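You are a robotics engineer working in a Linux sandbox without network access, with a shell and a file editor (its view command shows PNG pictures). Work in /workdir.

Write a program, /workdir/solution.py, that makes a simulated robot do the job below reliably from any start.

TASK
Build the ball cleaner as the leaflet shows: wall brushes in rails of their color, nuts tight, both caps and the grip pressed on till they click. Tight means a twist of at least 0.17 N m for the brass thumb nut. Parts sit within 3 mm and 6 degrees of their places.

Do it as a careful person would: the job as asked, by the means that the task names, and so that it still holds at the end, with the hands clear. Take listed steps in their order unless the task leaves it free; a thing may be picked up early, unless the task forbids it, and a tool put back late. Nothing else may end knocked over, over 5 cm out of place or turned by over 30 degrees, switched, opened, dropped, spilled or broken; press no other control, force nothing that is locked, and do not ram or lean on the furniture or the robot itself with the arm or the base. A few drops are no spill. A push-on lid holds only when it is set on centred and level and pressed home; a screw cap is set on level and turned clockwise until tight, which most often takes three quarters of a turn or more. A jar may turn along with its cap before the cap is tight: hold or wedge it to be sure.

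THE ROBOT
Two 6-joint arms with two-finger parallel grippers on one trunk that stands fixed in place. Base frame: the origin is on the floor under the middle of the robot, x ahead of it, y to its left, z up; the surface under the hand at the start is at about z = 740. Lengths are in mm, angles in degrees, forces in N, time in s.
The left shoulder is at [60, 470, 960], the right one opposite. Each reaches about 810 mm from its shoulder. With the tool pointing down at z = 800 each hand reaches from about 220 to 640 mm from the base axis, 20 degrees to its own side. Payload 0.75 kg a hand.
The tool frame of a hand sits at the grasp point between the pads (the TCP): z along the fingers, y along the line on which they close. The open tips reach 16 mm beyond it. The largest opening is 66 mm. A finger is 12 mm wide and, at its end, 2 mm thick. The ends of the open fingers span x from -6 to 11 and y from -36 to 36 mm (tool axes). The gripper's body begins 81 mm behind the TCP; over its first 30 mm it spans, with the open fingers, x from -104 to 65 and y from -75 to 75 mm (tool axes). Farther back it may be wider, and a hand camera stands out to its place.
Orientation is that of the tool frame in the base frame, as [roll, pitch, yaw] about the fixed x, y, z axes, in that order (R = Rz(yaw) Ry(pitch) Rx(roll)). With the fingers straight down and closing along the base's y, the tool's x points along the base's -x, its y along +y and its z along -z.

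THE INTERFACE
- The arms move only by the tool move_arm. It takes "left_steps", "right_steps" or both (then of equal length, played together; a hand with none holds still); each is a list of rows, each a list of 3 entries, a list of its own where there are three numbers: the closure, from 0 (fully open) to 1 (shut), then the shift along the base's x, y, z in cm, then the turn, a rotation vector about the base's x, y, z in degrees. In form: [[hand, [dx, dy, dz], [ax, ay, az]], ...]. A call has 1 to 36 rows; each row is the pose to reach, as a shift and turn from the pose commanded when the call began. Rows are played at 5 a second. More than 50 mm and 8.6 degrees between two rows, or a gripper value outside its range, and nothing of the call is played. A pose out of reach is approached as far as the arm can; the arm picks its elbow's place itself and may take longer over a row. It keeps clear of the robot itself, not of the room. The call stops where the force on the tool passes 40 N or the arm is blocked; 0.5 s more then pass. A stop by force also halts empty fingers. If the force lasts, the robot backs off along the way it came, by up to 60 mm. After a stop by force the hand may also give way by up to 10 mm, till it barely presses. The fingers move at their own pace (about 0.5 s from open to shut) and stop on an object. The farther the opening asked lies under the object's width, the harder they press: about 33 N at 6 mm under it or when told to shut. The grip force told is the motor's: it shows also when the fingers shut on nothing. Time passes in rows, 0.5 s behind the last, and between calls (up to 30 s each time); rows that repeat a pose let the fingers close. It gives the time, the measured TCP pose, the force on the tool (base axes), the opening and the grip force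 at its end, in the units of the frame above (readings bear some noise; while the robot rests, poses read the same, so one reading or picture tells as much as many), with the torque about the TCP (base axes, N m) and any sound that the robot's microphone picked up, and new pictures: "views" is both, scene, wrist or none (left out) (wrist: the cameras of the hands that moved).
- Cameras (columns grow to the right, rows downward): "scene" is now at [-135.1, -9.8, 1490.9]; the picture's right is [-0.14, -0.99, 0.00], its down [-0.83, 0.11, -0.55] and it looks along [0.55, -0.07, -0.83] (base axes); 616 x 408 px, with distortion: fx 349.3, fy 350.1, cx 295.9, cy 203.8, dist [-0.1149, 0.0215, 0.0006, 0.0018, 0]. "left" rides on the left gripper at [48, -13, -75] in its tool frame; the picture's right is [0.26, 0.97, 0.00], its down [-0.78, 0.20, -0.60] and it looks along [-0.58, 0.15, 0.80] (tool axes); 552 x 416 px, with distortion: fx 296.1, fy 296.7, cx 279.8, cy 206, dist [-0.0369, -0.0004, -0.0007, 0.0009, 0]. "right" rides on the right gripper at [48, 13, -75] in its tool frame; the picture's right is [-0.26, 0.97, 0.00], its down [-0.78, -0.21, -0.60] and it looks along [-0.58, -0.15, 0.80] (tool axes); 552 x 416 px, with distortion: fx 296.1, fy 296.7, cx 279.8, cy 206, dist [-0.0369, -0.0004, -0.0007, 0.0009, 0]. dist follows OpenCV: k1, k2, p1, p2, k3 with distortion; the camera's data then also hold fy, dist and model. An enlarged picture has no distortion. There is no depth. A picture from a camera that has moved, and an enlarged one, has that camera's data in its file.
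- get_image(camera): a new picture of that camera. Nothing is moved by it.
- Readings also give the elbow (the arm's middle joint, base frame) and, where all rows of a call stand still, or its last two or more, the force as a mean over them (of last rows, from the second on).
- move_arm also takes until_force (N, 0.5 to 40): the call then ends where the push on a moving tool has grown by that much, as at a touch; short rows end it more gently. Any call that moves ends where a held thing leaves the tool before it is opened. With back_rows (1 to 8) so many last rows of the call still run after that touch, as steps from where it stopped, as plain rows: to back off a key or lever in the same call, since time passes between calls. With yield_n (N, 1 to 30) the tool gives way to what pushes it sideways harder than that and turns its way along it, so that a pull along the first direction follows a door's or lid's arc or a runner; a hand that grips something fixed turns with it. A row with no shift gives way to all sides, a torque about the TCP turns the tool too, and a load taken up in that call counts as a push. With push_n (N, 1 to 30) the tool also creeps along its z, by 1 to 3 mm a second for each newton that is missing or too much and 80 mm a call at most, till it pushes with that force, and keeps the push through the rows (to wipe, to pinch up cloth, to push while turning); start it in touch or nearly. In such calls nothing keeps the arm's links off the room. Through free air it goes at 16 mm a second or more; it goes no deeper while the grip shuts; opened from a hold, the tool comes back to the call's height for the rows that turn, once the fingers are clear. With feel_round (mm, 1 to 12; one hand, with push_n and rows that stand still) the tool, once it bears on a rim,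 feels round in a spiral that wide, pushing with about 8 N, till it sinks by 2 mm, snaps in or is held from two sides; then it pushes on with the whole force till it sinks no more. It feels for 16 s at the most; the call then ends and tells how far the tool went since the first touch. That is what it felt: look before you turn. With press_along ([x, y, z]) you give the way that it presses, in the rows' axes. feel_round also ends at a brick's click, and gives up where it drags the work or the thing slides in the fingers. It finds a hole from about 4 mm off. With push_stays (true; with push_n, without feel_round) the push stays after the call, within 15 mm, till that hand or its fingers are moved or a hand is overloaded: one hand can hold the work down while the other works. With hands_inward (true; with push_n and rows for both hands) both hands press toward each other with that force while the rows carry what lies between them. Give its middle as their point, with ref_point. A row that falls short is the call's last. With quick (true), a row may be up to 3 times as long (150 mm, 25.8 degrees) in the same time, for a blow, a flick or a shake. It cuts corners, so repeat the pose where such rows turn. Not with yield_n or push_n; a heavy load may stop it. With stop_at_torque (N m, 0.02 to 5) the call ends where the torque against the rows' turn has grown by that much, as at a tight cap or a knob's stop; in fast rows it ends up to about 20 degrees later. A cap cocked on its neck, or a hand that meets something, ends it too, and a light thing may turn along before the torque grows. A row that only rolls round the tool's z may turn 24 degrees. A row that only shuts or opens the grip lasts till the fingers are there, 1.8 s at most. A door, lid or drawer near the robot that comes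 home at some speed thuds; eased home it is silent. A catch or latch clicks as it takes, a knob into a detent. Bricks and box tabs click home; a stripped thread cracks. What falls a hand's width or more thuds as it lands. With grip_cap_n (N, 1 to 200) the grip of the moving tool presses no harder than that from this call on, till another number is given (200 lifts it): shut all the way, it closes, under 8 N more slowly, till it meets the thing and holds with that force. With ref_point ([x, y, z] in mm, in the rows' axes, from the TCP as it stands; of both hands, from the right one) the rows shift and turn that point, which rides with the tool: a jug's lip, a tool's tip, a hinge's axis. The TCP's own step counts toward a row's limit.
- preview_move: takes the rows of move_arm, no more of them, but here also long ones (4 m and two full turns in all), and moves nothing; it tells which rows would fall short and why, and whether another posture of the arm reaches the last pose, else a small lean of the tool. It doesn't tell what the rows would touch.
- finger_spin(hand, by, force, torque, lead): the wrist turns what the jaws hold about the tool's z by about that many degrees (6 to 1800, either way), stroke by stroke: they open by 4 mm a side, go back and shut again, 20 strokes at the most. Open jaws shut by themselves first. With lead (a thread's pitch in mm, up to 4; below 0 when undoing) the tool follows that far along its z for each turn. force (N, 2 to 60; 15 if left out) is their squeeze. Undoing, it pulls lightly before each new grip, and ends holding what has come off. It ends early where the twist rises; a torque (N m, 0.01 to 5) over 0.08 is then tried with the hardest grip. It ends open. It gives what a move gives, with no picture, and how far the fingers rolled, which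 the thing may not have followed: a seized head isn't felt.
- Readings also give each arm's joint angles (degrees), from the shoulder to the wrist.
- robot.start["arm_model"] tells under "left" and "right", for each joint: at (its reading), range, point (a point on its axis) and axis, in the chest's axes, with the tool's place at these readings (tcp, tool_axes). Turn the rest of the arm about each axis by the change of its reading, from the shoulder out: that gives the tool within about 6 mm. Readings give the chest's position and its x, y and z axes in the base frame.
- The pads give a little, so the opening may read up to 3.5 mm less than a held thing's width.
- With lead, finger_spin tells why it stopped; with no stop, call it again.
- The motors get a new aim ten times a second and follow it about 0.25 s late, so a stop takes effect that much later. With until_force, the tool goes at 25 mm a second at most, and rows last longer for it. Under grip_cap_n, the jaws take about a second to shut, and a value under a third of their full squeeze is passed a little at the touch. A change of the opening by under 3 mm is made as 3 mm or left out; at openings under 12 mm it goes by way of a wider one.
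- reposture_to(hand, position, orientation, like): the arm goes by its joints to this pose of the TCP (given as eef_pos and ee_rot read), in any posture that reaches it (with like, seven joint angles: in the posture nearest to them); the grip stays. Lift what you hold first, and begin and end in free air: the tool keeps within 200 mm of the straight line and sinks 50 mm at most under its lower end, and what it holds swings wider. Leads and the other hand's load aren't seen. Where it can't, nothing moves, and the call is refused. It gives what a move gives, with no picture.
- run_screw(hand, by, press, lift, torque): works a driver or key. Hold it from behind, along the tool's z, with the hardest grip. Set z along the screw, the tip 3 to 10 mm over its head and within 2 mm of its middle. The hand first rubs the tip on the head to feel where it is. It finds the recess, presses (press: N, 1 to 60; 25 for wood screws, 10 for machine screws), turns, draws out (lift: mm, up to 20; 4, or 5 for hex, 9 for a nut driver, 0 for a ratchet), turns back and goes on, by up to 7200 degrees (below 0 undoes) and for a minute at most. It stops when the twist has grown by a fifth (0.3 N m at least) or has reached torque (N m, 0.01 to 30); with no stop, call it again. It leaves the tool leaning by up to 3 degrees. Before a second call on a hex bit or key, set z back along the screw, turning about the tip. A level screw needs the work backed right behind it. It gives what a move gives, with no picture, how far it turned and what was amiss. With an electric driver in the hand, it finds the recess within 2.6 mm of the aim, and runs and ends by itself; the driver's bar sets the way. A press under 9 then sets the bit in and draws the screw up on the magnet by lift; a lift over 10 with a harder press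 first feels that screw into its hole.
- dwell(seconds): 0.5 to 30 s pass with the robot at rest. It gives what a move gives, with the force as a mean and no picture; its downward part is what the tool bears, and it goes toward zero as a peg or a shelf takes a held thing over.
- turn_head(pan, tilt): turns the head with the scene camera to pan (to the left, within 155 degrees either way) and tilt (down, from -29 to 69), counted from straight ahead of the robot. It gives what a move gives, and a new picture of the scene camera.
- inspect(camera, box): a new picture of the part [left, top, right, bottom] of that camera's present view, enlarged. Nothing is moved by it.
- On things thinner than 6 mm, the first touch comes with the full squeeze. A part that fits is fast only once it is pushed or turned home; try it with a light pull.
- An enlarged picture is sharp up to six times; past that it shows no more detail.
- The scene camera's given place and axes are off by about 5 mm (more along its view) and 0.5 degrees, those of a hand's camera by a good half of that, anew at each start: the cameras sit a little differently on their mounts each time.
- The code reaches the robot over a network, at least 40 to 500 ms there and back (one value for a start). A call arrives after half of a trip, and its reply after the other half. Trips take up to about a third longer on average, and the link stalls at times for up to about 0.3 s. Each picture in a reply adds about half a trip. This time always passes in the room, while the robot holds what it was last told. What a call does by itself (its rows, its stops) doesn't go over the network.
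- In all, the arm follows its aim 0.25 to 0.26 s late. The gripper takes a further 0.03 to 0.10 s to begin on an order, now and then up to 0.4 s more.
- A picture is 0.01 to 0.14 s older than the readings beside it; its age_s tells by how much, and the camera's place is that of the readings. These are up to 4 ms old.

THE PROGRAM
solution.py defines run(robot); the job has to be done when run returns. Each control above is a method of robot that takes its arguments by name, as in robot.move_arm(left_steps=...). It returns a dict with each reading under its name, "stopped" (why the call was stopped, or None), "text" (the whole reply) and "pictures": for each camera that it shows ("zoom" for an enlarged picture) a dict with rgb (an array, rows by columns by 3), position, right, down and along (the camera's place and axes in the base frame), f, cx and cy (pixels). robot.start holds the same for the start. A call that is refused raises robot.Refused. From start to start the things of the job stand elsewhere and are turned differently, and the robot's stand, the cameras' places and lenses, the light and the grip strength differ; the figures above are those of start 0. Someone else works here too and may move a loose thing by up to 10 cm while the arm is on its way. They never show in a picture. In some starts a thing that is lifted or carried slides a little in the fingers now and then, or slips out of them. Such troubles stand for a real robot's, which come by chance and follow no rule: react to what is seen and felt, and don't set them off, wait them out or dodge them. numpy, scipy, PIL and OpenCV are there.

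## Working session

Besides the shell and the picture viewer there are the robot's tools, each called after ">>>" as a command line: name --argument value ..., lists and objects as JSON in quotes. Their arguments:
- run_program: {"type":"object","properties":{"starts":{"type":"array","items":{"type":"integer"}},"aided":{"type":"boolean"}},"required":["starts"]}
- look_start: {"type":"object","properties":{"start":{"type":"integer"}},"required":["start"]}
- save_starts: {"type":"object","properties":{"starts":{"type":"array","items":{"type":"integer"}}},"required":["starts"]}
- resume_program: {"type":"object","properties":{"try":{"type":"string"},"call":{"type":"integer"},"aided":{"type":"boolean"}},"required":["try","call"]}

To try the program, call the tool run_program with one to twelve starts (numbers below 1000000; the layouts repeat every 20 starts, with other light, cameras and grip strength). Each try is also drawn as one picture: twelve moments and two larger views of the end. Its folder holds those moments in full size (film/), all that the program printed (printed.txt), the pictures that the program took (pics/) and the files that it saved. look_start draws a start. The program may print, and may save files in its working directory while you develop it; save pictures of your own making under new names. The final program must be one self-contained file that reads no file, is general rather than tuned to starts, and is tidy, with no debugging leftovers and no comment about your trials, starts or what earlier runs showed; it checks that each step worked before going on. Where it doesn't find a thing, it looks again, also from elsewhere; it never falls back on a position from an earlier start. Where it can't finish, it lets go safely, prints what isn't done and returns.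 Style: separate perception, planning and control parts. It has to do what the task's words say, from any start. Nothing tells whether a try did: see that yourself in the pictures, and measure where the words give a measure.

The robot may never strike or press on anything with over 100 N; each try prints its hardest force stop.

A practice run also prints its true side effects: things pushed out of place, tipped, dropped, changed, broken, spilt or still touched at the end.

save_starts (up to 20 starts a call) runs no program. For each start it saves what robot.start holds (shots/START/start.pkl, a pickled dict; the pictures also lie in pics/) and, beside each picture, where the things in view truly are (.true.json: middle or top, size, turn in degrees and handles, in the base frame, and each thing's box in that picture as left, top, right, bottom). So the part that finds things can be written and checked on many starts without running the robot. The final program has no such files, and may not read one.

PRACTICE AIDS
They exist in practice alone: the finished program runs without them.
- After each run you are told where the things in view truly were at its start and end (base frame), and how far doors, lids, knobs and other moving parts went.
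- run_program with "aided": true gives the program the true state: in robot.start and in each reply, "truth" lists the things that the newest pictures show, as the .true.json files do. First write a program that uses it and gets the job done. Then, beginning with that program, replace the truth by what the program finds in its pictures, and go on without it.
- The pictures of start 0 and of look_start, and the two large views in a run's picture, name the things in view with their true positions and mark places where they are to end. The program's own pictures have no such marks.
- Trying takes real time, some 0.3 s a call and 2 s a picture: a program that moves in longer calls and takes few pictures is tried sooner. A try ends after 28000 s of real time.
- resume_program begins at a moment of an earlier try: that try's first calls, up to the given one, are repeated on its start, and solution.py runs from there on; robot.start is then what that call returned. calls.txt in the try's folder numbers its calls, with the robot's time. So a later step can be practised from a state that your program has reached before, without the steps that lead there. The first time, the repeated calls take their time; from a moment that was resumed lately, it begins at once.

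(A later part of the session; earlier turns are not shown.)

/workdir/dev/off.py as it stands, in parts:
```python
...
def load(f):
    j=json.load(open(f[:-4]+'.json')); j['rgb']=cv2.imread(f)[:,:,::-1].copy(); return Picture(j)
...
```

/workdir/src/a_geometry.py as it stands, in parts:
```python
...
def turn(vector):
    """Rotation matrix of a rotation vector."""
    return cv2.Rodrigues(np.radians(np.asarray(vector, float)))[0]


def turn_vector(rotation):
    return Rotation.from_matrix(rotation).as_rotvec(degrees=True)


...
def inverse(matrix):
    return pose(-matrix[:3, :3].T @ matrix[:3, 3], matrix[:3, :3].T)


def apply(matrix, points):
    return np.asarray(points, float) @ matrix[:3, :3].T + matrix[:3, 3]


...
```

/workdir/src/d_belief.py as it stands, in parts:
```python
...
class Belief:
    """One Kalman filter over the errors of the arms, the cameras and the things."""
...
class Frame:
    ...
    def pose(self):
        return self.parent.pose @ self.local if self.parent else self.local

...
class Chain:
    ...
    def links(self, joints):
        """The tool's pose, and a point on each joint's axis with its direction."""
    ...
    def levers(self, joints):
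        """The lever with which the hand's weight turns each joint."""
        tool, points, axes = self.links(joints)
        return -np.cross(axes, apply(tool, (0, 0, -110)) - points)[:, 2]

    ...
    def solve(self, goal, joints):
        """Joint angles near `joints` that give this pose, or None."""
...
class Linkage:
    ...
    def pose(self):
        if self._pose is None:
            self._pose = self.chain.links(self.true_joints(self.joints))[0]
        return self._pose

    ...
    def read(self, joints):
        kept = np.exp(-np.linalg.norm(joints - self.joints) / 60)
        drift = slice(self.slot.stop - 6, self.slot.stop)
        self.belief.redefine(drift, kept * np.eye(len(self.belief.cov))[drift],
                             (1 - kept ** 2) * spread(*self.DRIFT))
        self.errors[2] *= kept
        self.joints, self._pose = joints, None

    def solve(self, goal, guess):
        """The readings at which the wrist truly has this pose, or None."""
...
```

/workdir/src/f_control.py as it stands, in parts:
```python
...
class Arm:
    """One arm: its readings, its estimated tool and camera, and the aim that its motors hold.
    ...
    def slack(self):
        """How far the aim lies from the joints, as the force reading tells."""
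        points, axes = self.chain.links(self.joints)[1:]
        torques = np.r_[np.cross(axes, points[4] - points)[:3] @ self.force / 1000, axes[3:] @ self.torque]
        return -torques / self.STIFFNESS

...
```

```bash
cd /workdir; cat > dev/s2.py <<'EOF'
import pickle,sys,numpy as np
exec(''.join(open(f).read() for f in sorted(__import__('glob').glob('src/*.py'))))
np.set_printoptions(precision=2,suppress=True,linewidth=190)
run=sys.argv[1]; side='left'
D=pickle.load(open(f'runs/{run}/log.pkl','rb'))
st={**pickle.load(open('shots/0/start.pkl','rb')),**D['start']}
arm=Arm(side,st,Belief())
cmd=arm.reading.copy()
a,b=int(sys.argv[2]),int(sys.argv[3])
qc=arm.joints.copy()
for e in D['log']:
    r=e['reply']
    if 'left_eef_pos' not in r: continue
    q0=arm.joints.copy(); s0=arm.slack(); qc0=qc.copy()
    arm.read(r)
    rows=e['args'].get(side+'_steps')
    if rows:
        _,sh,ro=rows[-1]
        cmd=pose(cmd[:3,3]+10*np.array(sh),turn(ro)@cmd[:3,:3])
    if r['stopped']: cmd=arm.reading.copy()
    qc=arm.chain.solve(cmd,arm.joints)
    if a<=e['n']<=b:
        lev=arm.chain.levers(arm.joints)
        print(e['n'],'dq',arm.joints-q0,'cmd+sag-q',qc+arm.SAG*lev-arm.joints,'slack',arm.slack(), 'diff', qc+arm.SAG*lev-arm.joints-arm.slack())
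EOF
python3 dev/s2.py 009_start0 18 62
```

```text
18 dq [ 0.92 -0.16  0.27  0.49  0.12  0.03] cmd+sag-q [-0.41  1.16  0.24 -2.27 -0.83  1.94] slack [-0.83  0.94  0.46  0.16 -0.59 -0.3 ] diff [ 0.42  0.22 -0.22 -2.43 -0.23  2.24]
19 dq [-0.84 -0.09  0.17 -0.35 -0.39  0.02] cmd+sag-q [ 0.44  1.25  0.07 -1.92 -0.44  1.91] slack [-0.12 -0.02 -0.43 -0.09  0.16 -0.1 ] diff [ 0.56  1.28  0.5  -1.83 -0.6   2.01]
20 dq [-0.07 -3.6  -1.71 -0.44  5.52  0.96] cmd+sag-q [ 0.59 -0.19  0.36 -1.89 -0.52  1.84] slack [ 0.03 -1.14 -0.64  0.05  0.15  0.38] diff [ 0.56  0.95  1.   -1.94 -0.67  1.46]
22 dq [-54.67  18.78 -29.06  -5.41  24.42  21.37] cmd+sag-q [ 0.3   2.26 -0.4  -1.01  0.3   0.83] slack [-0.02  0.41  0.17  0.23 -0.1   0.37] diff [ 0.32  1.84 -0.57 -1.24  0.41  0.46]
24 dq [ 1.22  1.9   1.47 -0.14 -3.56  0.4 ] cmd+sag-q [ 0.49  2.03 -0.1  -0.99  0.24  0.71] slack [ 0.23  0.43  0.28 -0.16 -0.25  0.07] diff [ 0.26  1.6  -0.37 -0.82  0.49  0.64]
25 dq [-0.3  -0.05  0.42 -0.08  0.03 -0.27] cmd+sag-q [-0.15  0.21  0.17 -0.62 -0.1   0.28] slack [-0.53 -1.07  0.09  0.01 -0.03 -0.04] diff [ 0.38  1.28  0.08 -0.63 -0.08  0.32]
27 dq [-0.1   0.82  1.26  0.3  -2.4  -0.  ] cmd+sag-q [-0.15  2.16 -0.64 -0.79  0.31  0.59] slack [ 0.01  0.73  0.31  0.11 -0.15  0.17] diff [-0.15  1.43 -0.95 -0.9   0.46  0.42]
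28 dq [-0.05  0.49 -0.73 -0.21  0.25 -0.06] cmd+sag-q [ 0.18  2.06 -1.16 -1.04  0.63  0.65] slack [ 0.02  0.54 -0.33 -0.09  0.15 -0.09] diff [ 0.16  1.52 -0.83 -0.95  0.48  0.74]
29 dq [-0.01  0.07 -0.15 -0.11  0.08 -0.07] cmd+sag-q [ 0.19  1.99 -1.01 -0.93  0.56  0.72] slack [-0.1   0.62 -0.27 -0.15  0.09  0.19] diff [ 0.29  1.37 -0.75 -0.78  0.47  0.53]
30 dq [ 0.05 -2.16 -1.03  0.13  3.59  0.06] cmd+sag-q [ 0.08 -0.07 -0.65 -1.01  0.36  0.46] slack [-0.23 -1.25 -0.55  0.09  0.16 -0.12] diff [ 0.31  1.18 -0.1  -1.11  0.2   0.57]
32 dq [ 48.98  -5.13   1.03  -0.76   3.97 106.72] cmd+sag-q [-0.36  1.43  1.09  1.21 -0.9  -0.24] slack [ 0.49  0.63  0.4  -0.07 -0.22  0.4 ] diff [-0.85  0.79  0.69  1.27 -0.68 -0.64]
34 dq [-1.02  1.18  2.57  1.99 -4.07 -0.57] cmd+sag-q [-0.74  1.71  0.26  1.21 -0.06 -1.17] slack [-0.35  0.55  0.39 -0.1  -0.1  -0.36] diff [-0.39  1.16 -0.13  1.32  0.04 -0.81]
35 dq [ 0.18  0.04 -0.47 -0.49  0.9  -0.37] cmd+sag-q [-0.15  1.76 -0.46  1.06  0.   -1.02] slack [ 0.24  0.2  -0.53 -0.17  0.21 -0.28] diff [-0.39  1.57  0.07  1.23 -0.21 -0.74]
36 dq [ 0.04  0.55 -0.96  0.13  0.47  0.2 ] cmd+sag-q [-0.46  1.28  0.41  1.43 -1.01 -0.6 ] slack [-0.18  0.18 -0.55  0.14  0.17  0.25] diff [-0.28  1.1   0.96  1.28 -1.18 -0.84]
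38 dq [-0.14 -0.31  0.59  0.34 -0.6  -0.25] cmd+sag-q [-0.65 -0.26  1.44  1.36 -1.24 -1.14] slack [-0.45 -0.4   0.44  0.02 -0.23 -0.36] diff [-0.2   0.14  1.    1.34 -1.01 -0.78]
39 dq [ 0.01 -0.09  0.74 -0.13 -0.71 -0.05] cmd+sag-q [-0.1  -0.26  1.05  1.1  -0.73 -0.79] slack [ 0.1  -1.15  0.17 -0.12 -0.2  -0.21] diff [-0.19  0.89  0.88  1.21 -0.53 -0.58]
40 dq [ 0.06 -0.06 -0.32 -0.08  0.5   0.29] cmd+sag-q [-0.1   0.5   0.37  1.47 -0.43 -0.8 ] slack [ 0.18 -0.43 -0.5  -0.08  0.37  0.16] diff [-0.29  0.94  0.87  1.55 -0.8  -0.96]
41 dq [ 0.01  3.11  1.99  0.06 -5.32 -0.24] cmd+sag-q [-0.39  2.02  0.13  1.6  -0.4  -1.53] slack [-0.12  1.12  0.28  0.19 -0.18 -0.23] diff [-0.27  0.9  -0.15  1.42 -0.22 -1.3 ]
43 dq [-0.02  0.5  -0.36  0.11  0.46 -0.37] cmd+sag-q [-0.37  1.51  0.49  1.5  -0.88 -1.16] slack [-0.37  0.79 -0.19  0.05  0.28 -0.27] diff [-0.    0.72  0.68  1.45 -1.16 -0.89]
44 dq [-0.02 -4.99 -2.32 -0.06  7.53 -0.03] cmd+sag-q [-0.36 -0.34  0.22  1.16 -0.47 -0.57] slack [ 0.06 -0.9  -0.47  0.01  0.18  0.08] diff [-0.42  0.57  0.7   1.15 -0.65 -0.65]
46 dq [-19.18 -19.65  34.39 -16.52 -28.53 -55.85] cmd+sag-q [-0.17  1.83  0.33 -0.4   0.49  0.7 ] slack [-0.25  0.48  0.29 -0.19 -0.23 -0.21] diff [ 0.08  1.35  0.04 -0.21  0.72  0.91]
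48 dq [ 0.02  2.39  2.15 -1.95 -4.21  1.78] cmd+sag-q [ 0.12  1.93 -0.08 -0.01  0.8   0.44] slack [-0.15  0.33  0.41 -0.1  -0.21 -0.11] diff [ 0.27  1.6  -0.49  0.09  1.01  0.55]
50 dq [-0.01  1.67  0.39 -0.64 -1.93  1.08] cmd+sag-q [-0.19  2.13 -0.25  0.32  0.68  0.01] slack [ 0.04  0.58  0.49  0.08 -0.22  0.19] diff [-0.23  1.55 -0.74  0.24  0.9  -0.18]
51 dq [-0.02  0.07  0.01  0.11 -0.02 -0.08] cmd+sag-q [-0.16  2.06 -0.26  0.21  0.7   0.09] slack [-0.34  0.63  0.27  0.01 -0.2  -0.15] diff [ 0.17  1.43 -0.52  0.2   0.9   0.24]
52 dq [-0.   -2.21 -1.01  1.73  3.59 -2.22] cmd+sag-q [ 0.1   0.35 -0.47 -0.13  0.33  0.35] slack [-0.13 -1.01 -0.45  0.03  0.13 -0.03] diff [ 0.23  1.36 -0.03 -0.16  0.19  0.38]
54 dq [  13.32    6.31  -31.63   17.26   43.6  -141.62] cmd+sag-q [ 0.74 -0.18  3.03 -0.97 -3.48  0.18] slack [ 0.17  0.38 -0.46  0.16  0.2  -0.3 ] diff [ 0.58 -0.55  3.49 -1.14 -3.68  0.48]
55 dq [  6.78   8.5   -7.22   5.88   7.65 -66.4 ] cmd+sag-q [-0.02 -0.49  4.37  0.44 -4.32 -0.56] slack [-0.02  0.45  0.31 -0.09 -0.16 -0.36] diff [ 0.01 -0.93  4.06  0.52 -4.16 -0.2 ]
57 dq [-0.29  0.32  2.92  0.47 -3.43 -0.25] cmd+sag-q [-0.46 -0.21  3.89  0.61 -4.07 -0.51] slack [-0.08  0.66  0.37  0.11 -0.13 -0.28] diff [-0.38 -0.87  3.52  0.5  -3.94 -0.23]
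59 dq [ 0.07  0.28  0.1  -0.06 -0.14  0.12] cmd+sag-q [ 0.13 -0.36  3.48  0.25 -4.03 -0.34] slack [ 0.34  0.15 -0.44 -0.1   0.17  0.25] diff [-0.21 -0.52  3.91  0.35 -4.2  -0.59]
60 dq [-0.01 -0.06 -0.07 -0.25  0.13 -0.09] cmd+sag-q [-0.12 -1.96  3.35  0.46 -3.94 -0.53] slack [-0.1  -1.25 -0.5  -0.    0.17 -0.3 ] diff [-0.02 -0.71  3.85  0.46 -4.12 -0.23]
61 dq [ 0.02 -0.09 -0.11  0.46 -0.01  0.04] cmd+sag-q [ 0.14 -1.96  3.43  0.5  -4.25 -0.63] slack [-0.13 -0.95 -0.44  0.24  0.03 -0.01] diff [ 0.28 -1.01  3.87  0.26 -4.28 -0.62]
62 dq [ 0.03 -0.01  0.36 -0.39 -0.39 -0.21] cmd+sag-q [-0.15 -1.17  3.6   0.33 -3.83 -0.46] slack [-0.02 -0.14  0.1  -0.06  0.22  0.24] diff [-0.13 -1.03  3.5   0.39 -4.05 -0.7 ]
```

```bash
cd /workdir; cat > dev/s3.py <<'EOF'
import pickle,sys,numpy as np
exec(''.join(open(f).read() for f in sorted(__import__('glob').glob('src/*.py'))))
np.set_printoptions(precision=1,suppress=True,linewidth=200,sign=' ',floatmode='fixed')
run=sys.argv[1]; side='left'
D=pickle.load(open(f'runs/{run}/log.pkl','rb'))
st={**pickle.load(open('shots/0/start.pkl','rb')),**D['start']}
arm=Arm(side,st,Belief())
a,b=int(sys.argv[2]),int(sys.argv[3])
def true_cmd():
    q=arm.joints+arm.slack()-arm.SAG*arm.chain.levers(arm.joints); return arm.chain.links(q)[0]
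prev=true_cmd()
for e in D['log']:
    r=e['reply']
    if 'left_eef_pos' not in r: continue
    arm.read(r); now=true_cmd()
    rows=e['args'].get(side+'_steps')
    if rows and a<=e['n']<=b:
        _,sh,ro=rows[-1]
        exp=pose(prev[:3,3]+10*np.array(sh),turn(ro)@prev[:3,:3])
        back=(0,0,-200)
        print(e['n'],len(rows),'cmd',10*np.array(sh),np.array(ro),'last',10*(np.array(sh)-rows[-2][1]),'res',(now-exp)[:3,3],turn_vector(now[:3,:3]@exp[:3,:3].T),'wrist',apply(now,back)-apply(exp,back))
    prev=now
EOF
python3 dev/s3.py 009_start0 18 62; python3 - <<'EOF'
import pickle
D=pickle.load(open('/workdir/runs/009_start0/log.pkl','rb'))
for e in D['log']:
    if e['n'] in (36,54): print(e['args']['left_steps'][-1]); print(e['reply']['text'][:900]); print({k:v for k,v in e['reply'].items() if k.startswith('left')})
EOF
```

```text
18 4 cmd [55.8 18.3 -1.5] [ 0.1 -1.5  5.2] last [18.4  6.8 -0.5] res [-15.4  -6.4  -0.7] [-1.0  1.7  0.3] wrist [-10.2  -3.1  -1.3]
19 3 cmd [ 0.0  0.0  0.0] [ 0.0  0.0  0.0] last [ 0.0  0.0  0.0] res [ 4.6 -3.9 13.3] [-1.1 -1.0  0.0] wrist [ 1.3 -0.3 11.9]
20 5 cmd [-0.5 -0.3 49.5] [-1.0 -0.4  0.3] last [-0.1  0.1  2.9] res [-0.4 -0.9  0.0] [-0.2  0.3  0.4] wrist [ 0.1 -0.3 -0.1]
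22 21 cmd [343.0 388.9 -55.1] [ 11.6  13.7  72.7] last [ 0.1 -0.0 -8.0] res [ 0.5  2.8  0.8] [-0.4  0.1 -0.0] wrist [ 0.9  4.1  0.8]
24 4 cmd [ -3.6 -13.1 -25.1] [ 0.0 -0.2 -1.3] last [-0.3 -0.8 -2.5] res [ 1.4  0.5 -1.3] [ 0.4 -0.1 -0.3] wrist [ 1.0 -0.9 -1.3]
25 2 cmd [  4.2   7.6  14.9] [-0.5 -1.4  0.3] last [-0.3  0.8  0.2] res [-0.5  2.0 -0.9] [ 0.3  0.4  0.4] wrist [ 0.9  1.0 -0.8]
27 3 cmd [ -3.4   1.2 -29.4] [ 0.1  1.2  0.4] last [ 0.1  0.1 -2.5] res [-3.7 -5.5 -3.7] [-0.2  0.4 -0.5] wrist [-2.3 -4.8 -3.6]
28 2 cmd [ 3.3 -1.9  2.3] [ 0.4 -0.4 -0.4] last [ 0.4  0.1 -0.3] res [ 1.5  2.6  1.6] [-0.1 -0.2  0.0] wrist [ 0.8  2.9  1.5]
29 3 cmd [ 0.0  0.0  0.0] [ 0.0  0.0  0.0] last [ 0.0  0.0  0.0] res [ 0.3  1.8 -1.1] [ 0.2  0.0  0.3] wrist [ 0.5  1.2 -1.1]
30 5 cmd [ 3.3 -0.2 44.7] [-0.3 -1.5 -0.0] last [-0.1  0.0  2.2] res [ 0.9 -1.1  1.4] [-0.3 -0.1  0.0] wrist [ 0.4  0.1  1.4]
32 21 cmd [-281.7 -369.9   20.4] [-4.4  2.9 57.9] last [ 0.0 -0.1 -7.9] res [-4.9 -3.0 -0.0] [-0.3  0.2 -0.7] wrist [-4.3 -1.8 -0.0]
34 4 cmd [  5.5   4.0 -22.6] [-1.0  1.6  0.5] last [ 0.2  0.2 -2.3] res [ 3.8  2.6 -0.7] [-0.2 -0.1  0.5] wrist [ 3.3  3.2 -0.7]
35 2 cmd [-3.3 -4.7  5.0] [ 0.2 -0.6 -1.2] last [-0.2 -0.2  0.6] res [ 0.2 -0.9  5.0] [-0.3 -0.1 -0.0] wrist [-0.3  0.3  4.9]
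36 2 cmd [ 2.0 -1.4 -0.1] [-0.7  0.1  1.1] last [-0.0 -0.4 -0.1] res [ 1.1  0.6 -0.0] [ 0.5  0.3  0.2] wrist [ 1.9 -1.1  0.1]
38 2 cmd [ 1.4  2.2  9.7] [-1.0 -0.4 -0.4] last [-0.2  0.3 -0.3] res [ 0.1  1.6 -9.2] [ 0.7  0.3 -0.0] wrist [ 1.4 -0.8 -9.0]
39 2 cmd [-4.1 -1.3 -1.0] [ 0.2 -0.3 -0.4] last [-0.3  0.2 -0.3] res [ 1.0 -2.4  6.8] [-1.0 -0.5 -0.2] wrist [-0.6  1.1  6.5]
40 2 cmd [-1.0 -1.4 -1.8] [ 0.3  0.5  0.3] last [-0.6 -0.4  0.6] res [-0.3  0.9  0.3] [ 0.4 -0.1  0.2] wrist [-0.8 -0.3  0.4]
41 11 cmd [  0.4   3.8 -52.8] [ 0.9  0.6 -0.5] last [-0.0 -0.0 -1.1] res [-1.6  1.8 -5.6] [ 0.3  0.4  0.3] wrist [-0.2  0.6 -5.5]
43 3 cmd [ 0.0  0.0  0.0] [ 0.0  0.0  0.0] last [ 0.0  0.0  0.0] res [ 2.7  0.7  2.3] [ 0.3  0.1 -0.2] wrist [ 3.1 -0.2  2.4]
44 7 cmd [ 2.1 -1.5 78.1] [-1.1 -1.0  0.2] last [-0.1  0.1  2.7] res [-4.1 -2.5 -1.1] [-0.4 -0.0 -0.4] wrist [-4.0 -1.0 -1.2]
46 11 cmd [126.0 189.3  -5.2] [ 10.6 -19.4 -45.4] last [-0.1 -0.1 -8.0] res [ 2.7 -1.5  3.4] [-0.5 -0.6 -0.5] wrist [ 1.0  0.5  2.7]
48 4 cmd [ -3.2  -0.1 -27.1] [ 0.4  0.0 -0.7] last [-0.2  0.2 -2.7] res [ 0.4  2.3 -0.3] [ 0.0 -0.1  0.3] wrist [-0.0  1.8 -0.4]
50 3 cmd [  1.5   0.8 -15.7] [-0.2  0.2  0.2] last [ 1.4  1.8 -2.6] res [-3.6 -2.2 -1.6] [ 0.1  0.3  0.1] wrist [-2.8 -2.7 -1.3]
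51 3 cmd [ 0.0  0.0  0.0] [ 0.0  0.0  0.0] last [ 0.0  0.0  0.0] res [ 2.8  2.1 -0.0] [ 0.1 -0.1  0.0] wrist [ 2.6  1.8 -0.1]
52 4 cmd [ 2.6 -5.7 37.3] [-1.1 -1.3 -0.5] last [-0.1  0.1  2.2] res [-0.0  0.5  1.4] [ 0.1  0.3  0.3] wrist [ 0.8 -0.1  1.7]
54 25 cmd [-113.1 -112.1   76.8] [  25.7    8.5 -143.1] last [-6.2 -4.3  0.1] res [-1.1 -0.3  1.4] [-0.2 -0.1 -0.0] wrist [-1.3  0.6  1.5]
55 13 cmd [-69.4 -36.5 -39.0] [ -4.1  14.7 -71.6] last [ 0.1 -0.1 -7.8] res [ 0.9 -0.3 -0.6] [-0.2 -0.4 -0.4] wrist [-0.6 -0.0 -0.3]
57 3 cmd [  3.1   2.9 -17.9] [-0.4  0.4  1.1] last [-0.1  0.2 -3.0] res [-3.5 -0.9 -2.2] [ 0.2  0.2 -0.4] wrist [-3.1 -1.8 -2.4]
59 2 cmd [-3.1 -3.2  0.0] [ 0.0 -0.5 -0.5] last [-0.1 -0.1 -0.4] res [ 1.5 -0.8  5.1] [-0.4 -0.2  0.5] wrist [ 1.2  1.1  5.4]
60 2 cmd [ 3.4 -1.2 15.4] [-1.5 -0.8 -0.1] last [ 0.1 -0.1  0.6] res [ 1.5  1.6 -2.0] [ 0.1  0.0 -0.2] wrist [ 1.5  1.0 -2.1]
61 2 cmd [-3.0 -3.2  1.0] [-0.6  0.2 -0.2] last [-2.4 -1.4  0.3] res [ 1.2  1.5 -2.4] [ 0.4  0.4  0.7] wrist [ 2.7  0.7 -2.8]
62 2 cmd [ 2.0  5.3 -9.4] [ 1.4  0.2  0.1] last [ 0.2  0.2 -0.1] res [-3.1 -0.9 -1.9] [ 0.2 -0.0 -0.3] wrist [-3.3 -1.8 -2.0]
[1.0, [0.19756899712297127, -0.14132621365030218, -0.009621180096212356], [-0.7235849480465679, 0.14105425887783096, 1.0516154703494824]]
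time: 78.2
left_eef_pos: [337.8, -7.1, 827.7]
left_ee_rot: [-178.9, -0.6, -131.5]
left_force: [-5.6, 8.6, -0.6]
left_torque: [-0.04, -0.08, -0.06]
left_grip_width: 21.5
left_gripper_force: 33.2
left_joint angles: [59.7, 47.6, 0.0, 60.0, 0.3, 71.1, 108.0]
left_elbow: [191.9, 244.0, 1117.8]
right_eef_pos: [340.9, -541.9, 972.0]
right_ee_rot: [-179.4, 0.6, 179.9]
right_force: [1.0, -0.1, 0.1]
right_torque: [0.0, 0.0, -0.03]
right_grip_width: 65.9
right_gripper_force: 0.1
right_joint angles: [-14.1, -10.7, 0.0, 119.0, -0.5, 71.1, -13.8]
right_elbow: [63.0, -471.0, 1266.0]
left joints allow a turn about the tool's z of: [280.0, -60.0]
chest position: [-0.0, 0.0, 960.2]
chest axes: [[1.0, 0.0, 0.0], [0.0, 1.0, 0.0], [0.0, 0.0, 1.0]]
head pan, tilt: [0.1, 46.1]
{'left_eef_pos': [337.8, -7.1, 827.7], 'left_ee_rot': [-178.9, -0.6, -131.5], 'left_force': [-5.6, 8.6, -0.6], 'left_torque': [-0.04, -0.08, -0.06], 'left_grip_width': 21.5, 'left_gripper_force': 33.2, 'left_joint angles': [59.7, 47.6, 0.0, 60.0, 0.3, 71.1, 108.0], 'left_elbow': [191.9, 244.0, 1117.8], "left joints allow a turn about the tool's z of": [280.0, -60.0]}
[1.0, [-11.30653780806971, -11.213174925919969, 7.675252238598125], [25.692400410803476, 8.48309242760652, -143.05029841198427]]
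time: 108.1
left_eef_pos: [354.0, 66.3, 927.9]
left_ee_rot: [-175.5, 0.5, 36.9]
left_force: [-5.2, 7.9, -1.6]
left_torque: [-0.02, -0.12, 0.07]
left_grip_width: 38.8
left_gripper_force: 33.3
left_joint angles: [53.7, 34.4, 0.0, 64.5, 0.5, 85.6, -89.5]
left_elbow: [189.1, 294.0, 1174.0]
right_eef_pos: [340.9, -542.0, 972.3]
right_ee_rot: [-179.4, 0.6, 179.9]
right_force: [-0.4, 0.2, -0.1]
right_torque: [0.01, 0.02, -0.03]
right_grip_width: 65.9
right_gripper_force: 0.0
right_joint angles: [-14.1, -10.8, 0.0, 119.0, -0.5, 71.1, -13.8]
right_elbow: [62.0, -471.2, 1266.2]
left joints allow a turn about the tool's z of: [80.0, -260.0]
chest position: [-0.0, 0.0, 960.2]
chest axes: [[1.0, 0.0, 0.0], [0.0, 1.0, 0.0], [0.0, 0.0, 1.0]]
head pan, tilt: [0.1, 46.1]
{'left_eef_pos': [354.0, 66.3, 927.9], 'left_ee_rot': [-175.5, 0.5, 36.9], 'left_force': [-5.2, 7.9, -1.6], 'left_torque': [-0.02, -0.12, 0.07], 'left_grip_width': 38.8, 'left_gripper_force': 33.3, 'left_joint angles': [53.7, 34.4, 0.0, 64.5, 0.5, 85.6, -89.5], 'left_elbow': [189.1, 294.0, 1174.0], "left joints allow a turn about the tool's z of": [80.0, -260.0]}
```

```bash
cd /workdir; cat > dev/s4.py <<'EOF'
import pickle,sys,numpy as np
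exec(''.join(open(f).read() for f in sorted(__import__('glob').glob('src/*.py'))))
np.set_printoptions(precision=2,suppress=True,linewidth=200,sign=' ',floatmode='fixed')
run=sys.argv[1]; side='left'
D=pickle.load(open(f'runs/{run}/log.pkl','rb'))
st={**pickle.load(open('shots/0/start.pkl','rb')),**D['start']}
arm=Arm(side,st,Belief())
def cam(p): return pose(p['position'],Rotation.from_matrix(np.column_stack([p['right'],p['down'],p['along']])).as_matrix())
import json
p0=json.load(open(f'runs/{run}/pics/000_left.json')); print(p0)
mount=inverse(arm.reading)@cam(p0)
k=0
for e in D['log']:
    r=e['reply']
    if 'left_eef_pos' in r:
        q0=arm.joints; arm.read(r); dq=arm.joints-q0
        if e['args'].get('left_steps') and np.abs(e['args']['left_steps'][-1][1]).max()==0: print(e['n'],'hold',dq)
    elif e['name']=='get_image':
        T=cam(r['pictures']['left'])@inverse(mount)
        k+=1
        if k<22: print(e['n'],(T-arm.reading)[:3,3],arm.chain.solve(T,arm.joints)-arm.joints,'prev dq',dq.round(0))
EOF
python3 dev/s4.py 009_start0
```

```text
{'position': [339.3, 143.0, 1044.6], 'right': [-0.2538, 0.9671, 0.0179], 'down': [0.7863, 0.1954, 0.5862], 'along': [0.5634, 0.1629, -0.81], 'f': 296.1, 'cx': 279.8, 'cy': 206.0, 'fy': 296.7, 'dist': [-0.0369, -0.0004, -0.0007, 0.0009, 0], 'model': 'radial', 'age_s': 0.017}
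7 [ 1.66 -1.46 -0.03] [-0.08  0.50 -0.89  0.15  0.32 -0.17] prev dq [ 61.00  55.00 -61.00  12.00  -3.00 -35.00]
10 [ 1.36 -0.56  0.06] [-0.09  0.26 -0.49  0.10  0.16 -0.01] prev dq [-0.00  0.00 -0.00 -0.00 -1.00  0.00]
15 hold [-0.01 -0.01  0.05  0.01  0.12 -0.13]
19 hold [-0.84 -0.09  0.17 -0.35 -0.39  0.02]
21 [ 0.90 -0.81  0.21] [-0.07  0.14 -0.28  0.06  0.07 -0.08] prev dq [-0.00 -4.00 -2.00 -0.00  6.00  1.00]
23 [-0.45  0.13 -1.81] [ 0.01  0.14  0.09 -0.04 -0.09  0.05] prev dq [-55.00  19.00 -29.00  -5.00  24.00  21.00]
26 [ 0.28  0.03 -0.18] [-0.03  0.01  0.01  0.07 -0.10 -0.03] prev dq [-0.00 -0.00  0.00 -0.00  0.00 -0.00]
29 hold [-0.01  0.07 -0.15 -0.11  0.08 -0.07]
31 [ 0.11  0.07  0.77] [-0.02 -0.16  0.17  0.05 -0.15  0.03] prev dq [ 0.00 -2.00 -1.00  0.00  4.00  0.00]
33 [-0.78 -0.48 -0.12] [ 0.12  0.04 -0.05 -0.07  0.04  0.18] prev dq [ 49.00  -5.00   1.00  -1.00   4.00 107.00]
37 [-0.58 -0.40 -0.09] [ 0.08  0.02 -0.02 -0.02  0.00  0.10] prev dq [ 0.00  1.00 -1.00  0.00  0.00  0.00]
42 [-0.55 -0.70  0.13] [ 0.11  0.08 -0.19 -0.08  0.14  0.18] prev dq [ 0.00  3.00  2.00  0.00 -5.00 -0.00]
43 hold [-0.02  0.50 -0.36  0.11  0.46 -0.37]
45 [-0.70 -0.74  0.16] [ 0.12  0.09 -0.21 -0.06  0.16  0.22] prev dq [-0.00 -5.00 -2.00 -0.00  8.00 -0.00]
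47 [-0.05  0.37  0.09] [-0.01 -0.06  0.09 -0.08 -0.04  0.13] prev dq [-19.00 -20.00  34.00 -17.00 -29.00 -56.00]
49 [-0.24  0.22 -0.27] [ 0.00 -0.04  0.16 -0.08 -0.16  0.05] prev dq [ 0.00  2.00  2.00 -2.00 -4.00  2.00]
51 hold [-0.02  0.07  0.01  0.11 -0.02 -0.08]
53 [-0.09  0.18  0.14] [ 0.02 -0.06  0.10 -0.12 -0.08  0.16] prev dq [-0.00 -2.00 -1.00  2.00  4.00 -2.00]
56 [-0.02 -2.02 -0.28] [ 0.08  0.50 -0.86  0.08  0.39  0.17] prev dq [  7.00   8.00  -7.00   6.00   8.00 -66.00]
58 [ 0.03 -1.94 -0.16] [ 0.07  0.45 -0.80  0.09  0.37  0.18] prev dq [-0.00  0.00  3.00  0.00 -3.00 -0.00]
64 hold [ 0.16  1.51 -0.59  0.22  1.89 -2.42]
65 [-0.27 -1.95 -0.10] [ 0.11  0.46 -0.84  0.07  0.47  0.21] prev dq [ 0.00  2.00 -1.00  0.00  2.00 -2.00]
66 hold [ 0.01  0.01 -0.02  0.00  0.01  0.01]
68 [-0.05 -2.01  0.76] [ 0.10  0.38 -0.85  0.04  0.45  0.21] prev dq [-0.00 -2.00 -3.00 -0.00  4.00  1.00]
71 [-0.01 -0.02 -0.26] [-0.01  0.01  0.03  0.04 -0.06 -0.01] prev dq [ -8.00  -2.00   8.00  -6.00 -16.00  65.00]
73 [-0.43  0.21 -0.03] [ 0.02 -0.09  0.18 -0.09 -0.10  0.18] prev dq [-0.00  2.00  2.00 -0.00 -4.00  1.00]
75 hold [ 0.02  0.02  0.05 -0.03 -0.06  0.05]
77 [-0.30  0.21  0.39] [ 0.02 -0.15  0.22 -0.10 -0.16  0.19] prev dq [-0.00 -2.00 -1.00  1.00  3.00 -1.00]
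79 [ 1.46 -1.41 -0.75] [-0.09  0.50 -0.75  0.08  0.20 -0.00] prev dq [  26.00    7.00  -26.00   30.00   26.00 -112.00]
89 hold [-0.08 -0.17  0.45  0.28 -0.56 -0.17]
97 hold [-0.01  0.11  0.04 -0.13 -0.21  0.18]
111 hold [ 0.22 -0.24  0.51  0.00 -0.85  0.04]
123 hold [-0.03 -0.02 -0.05  0.05  0.06 -0.08]
133 hold [ 0.01 -0.04 -0.01 -0.13 -0.47  0.18]
141 hold [-0.11 -0.07  0.37 -0.06 -0.16 -0.17]
153 hold [ 0.01 -0.05  0.41 -0.02 -0.46 -0.07]
```

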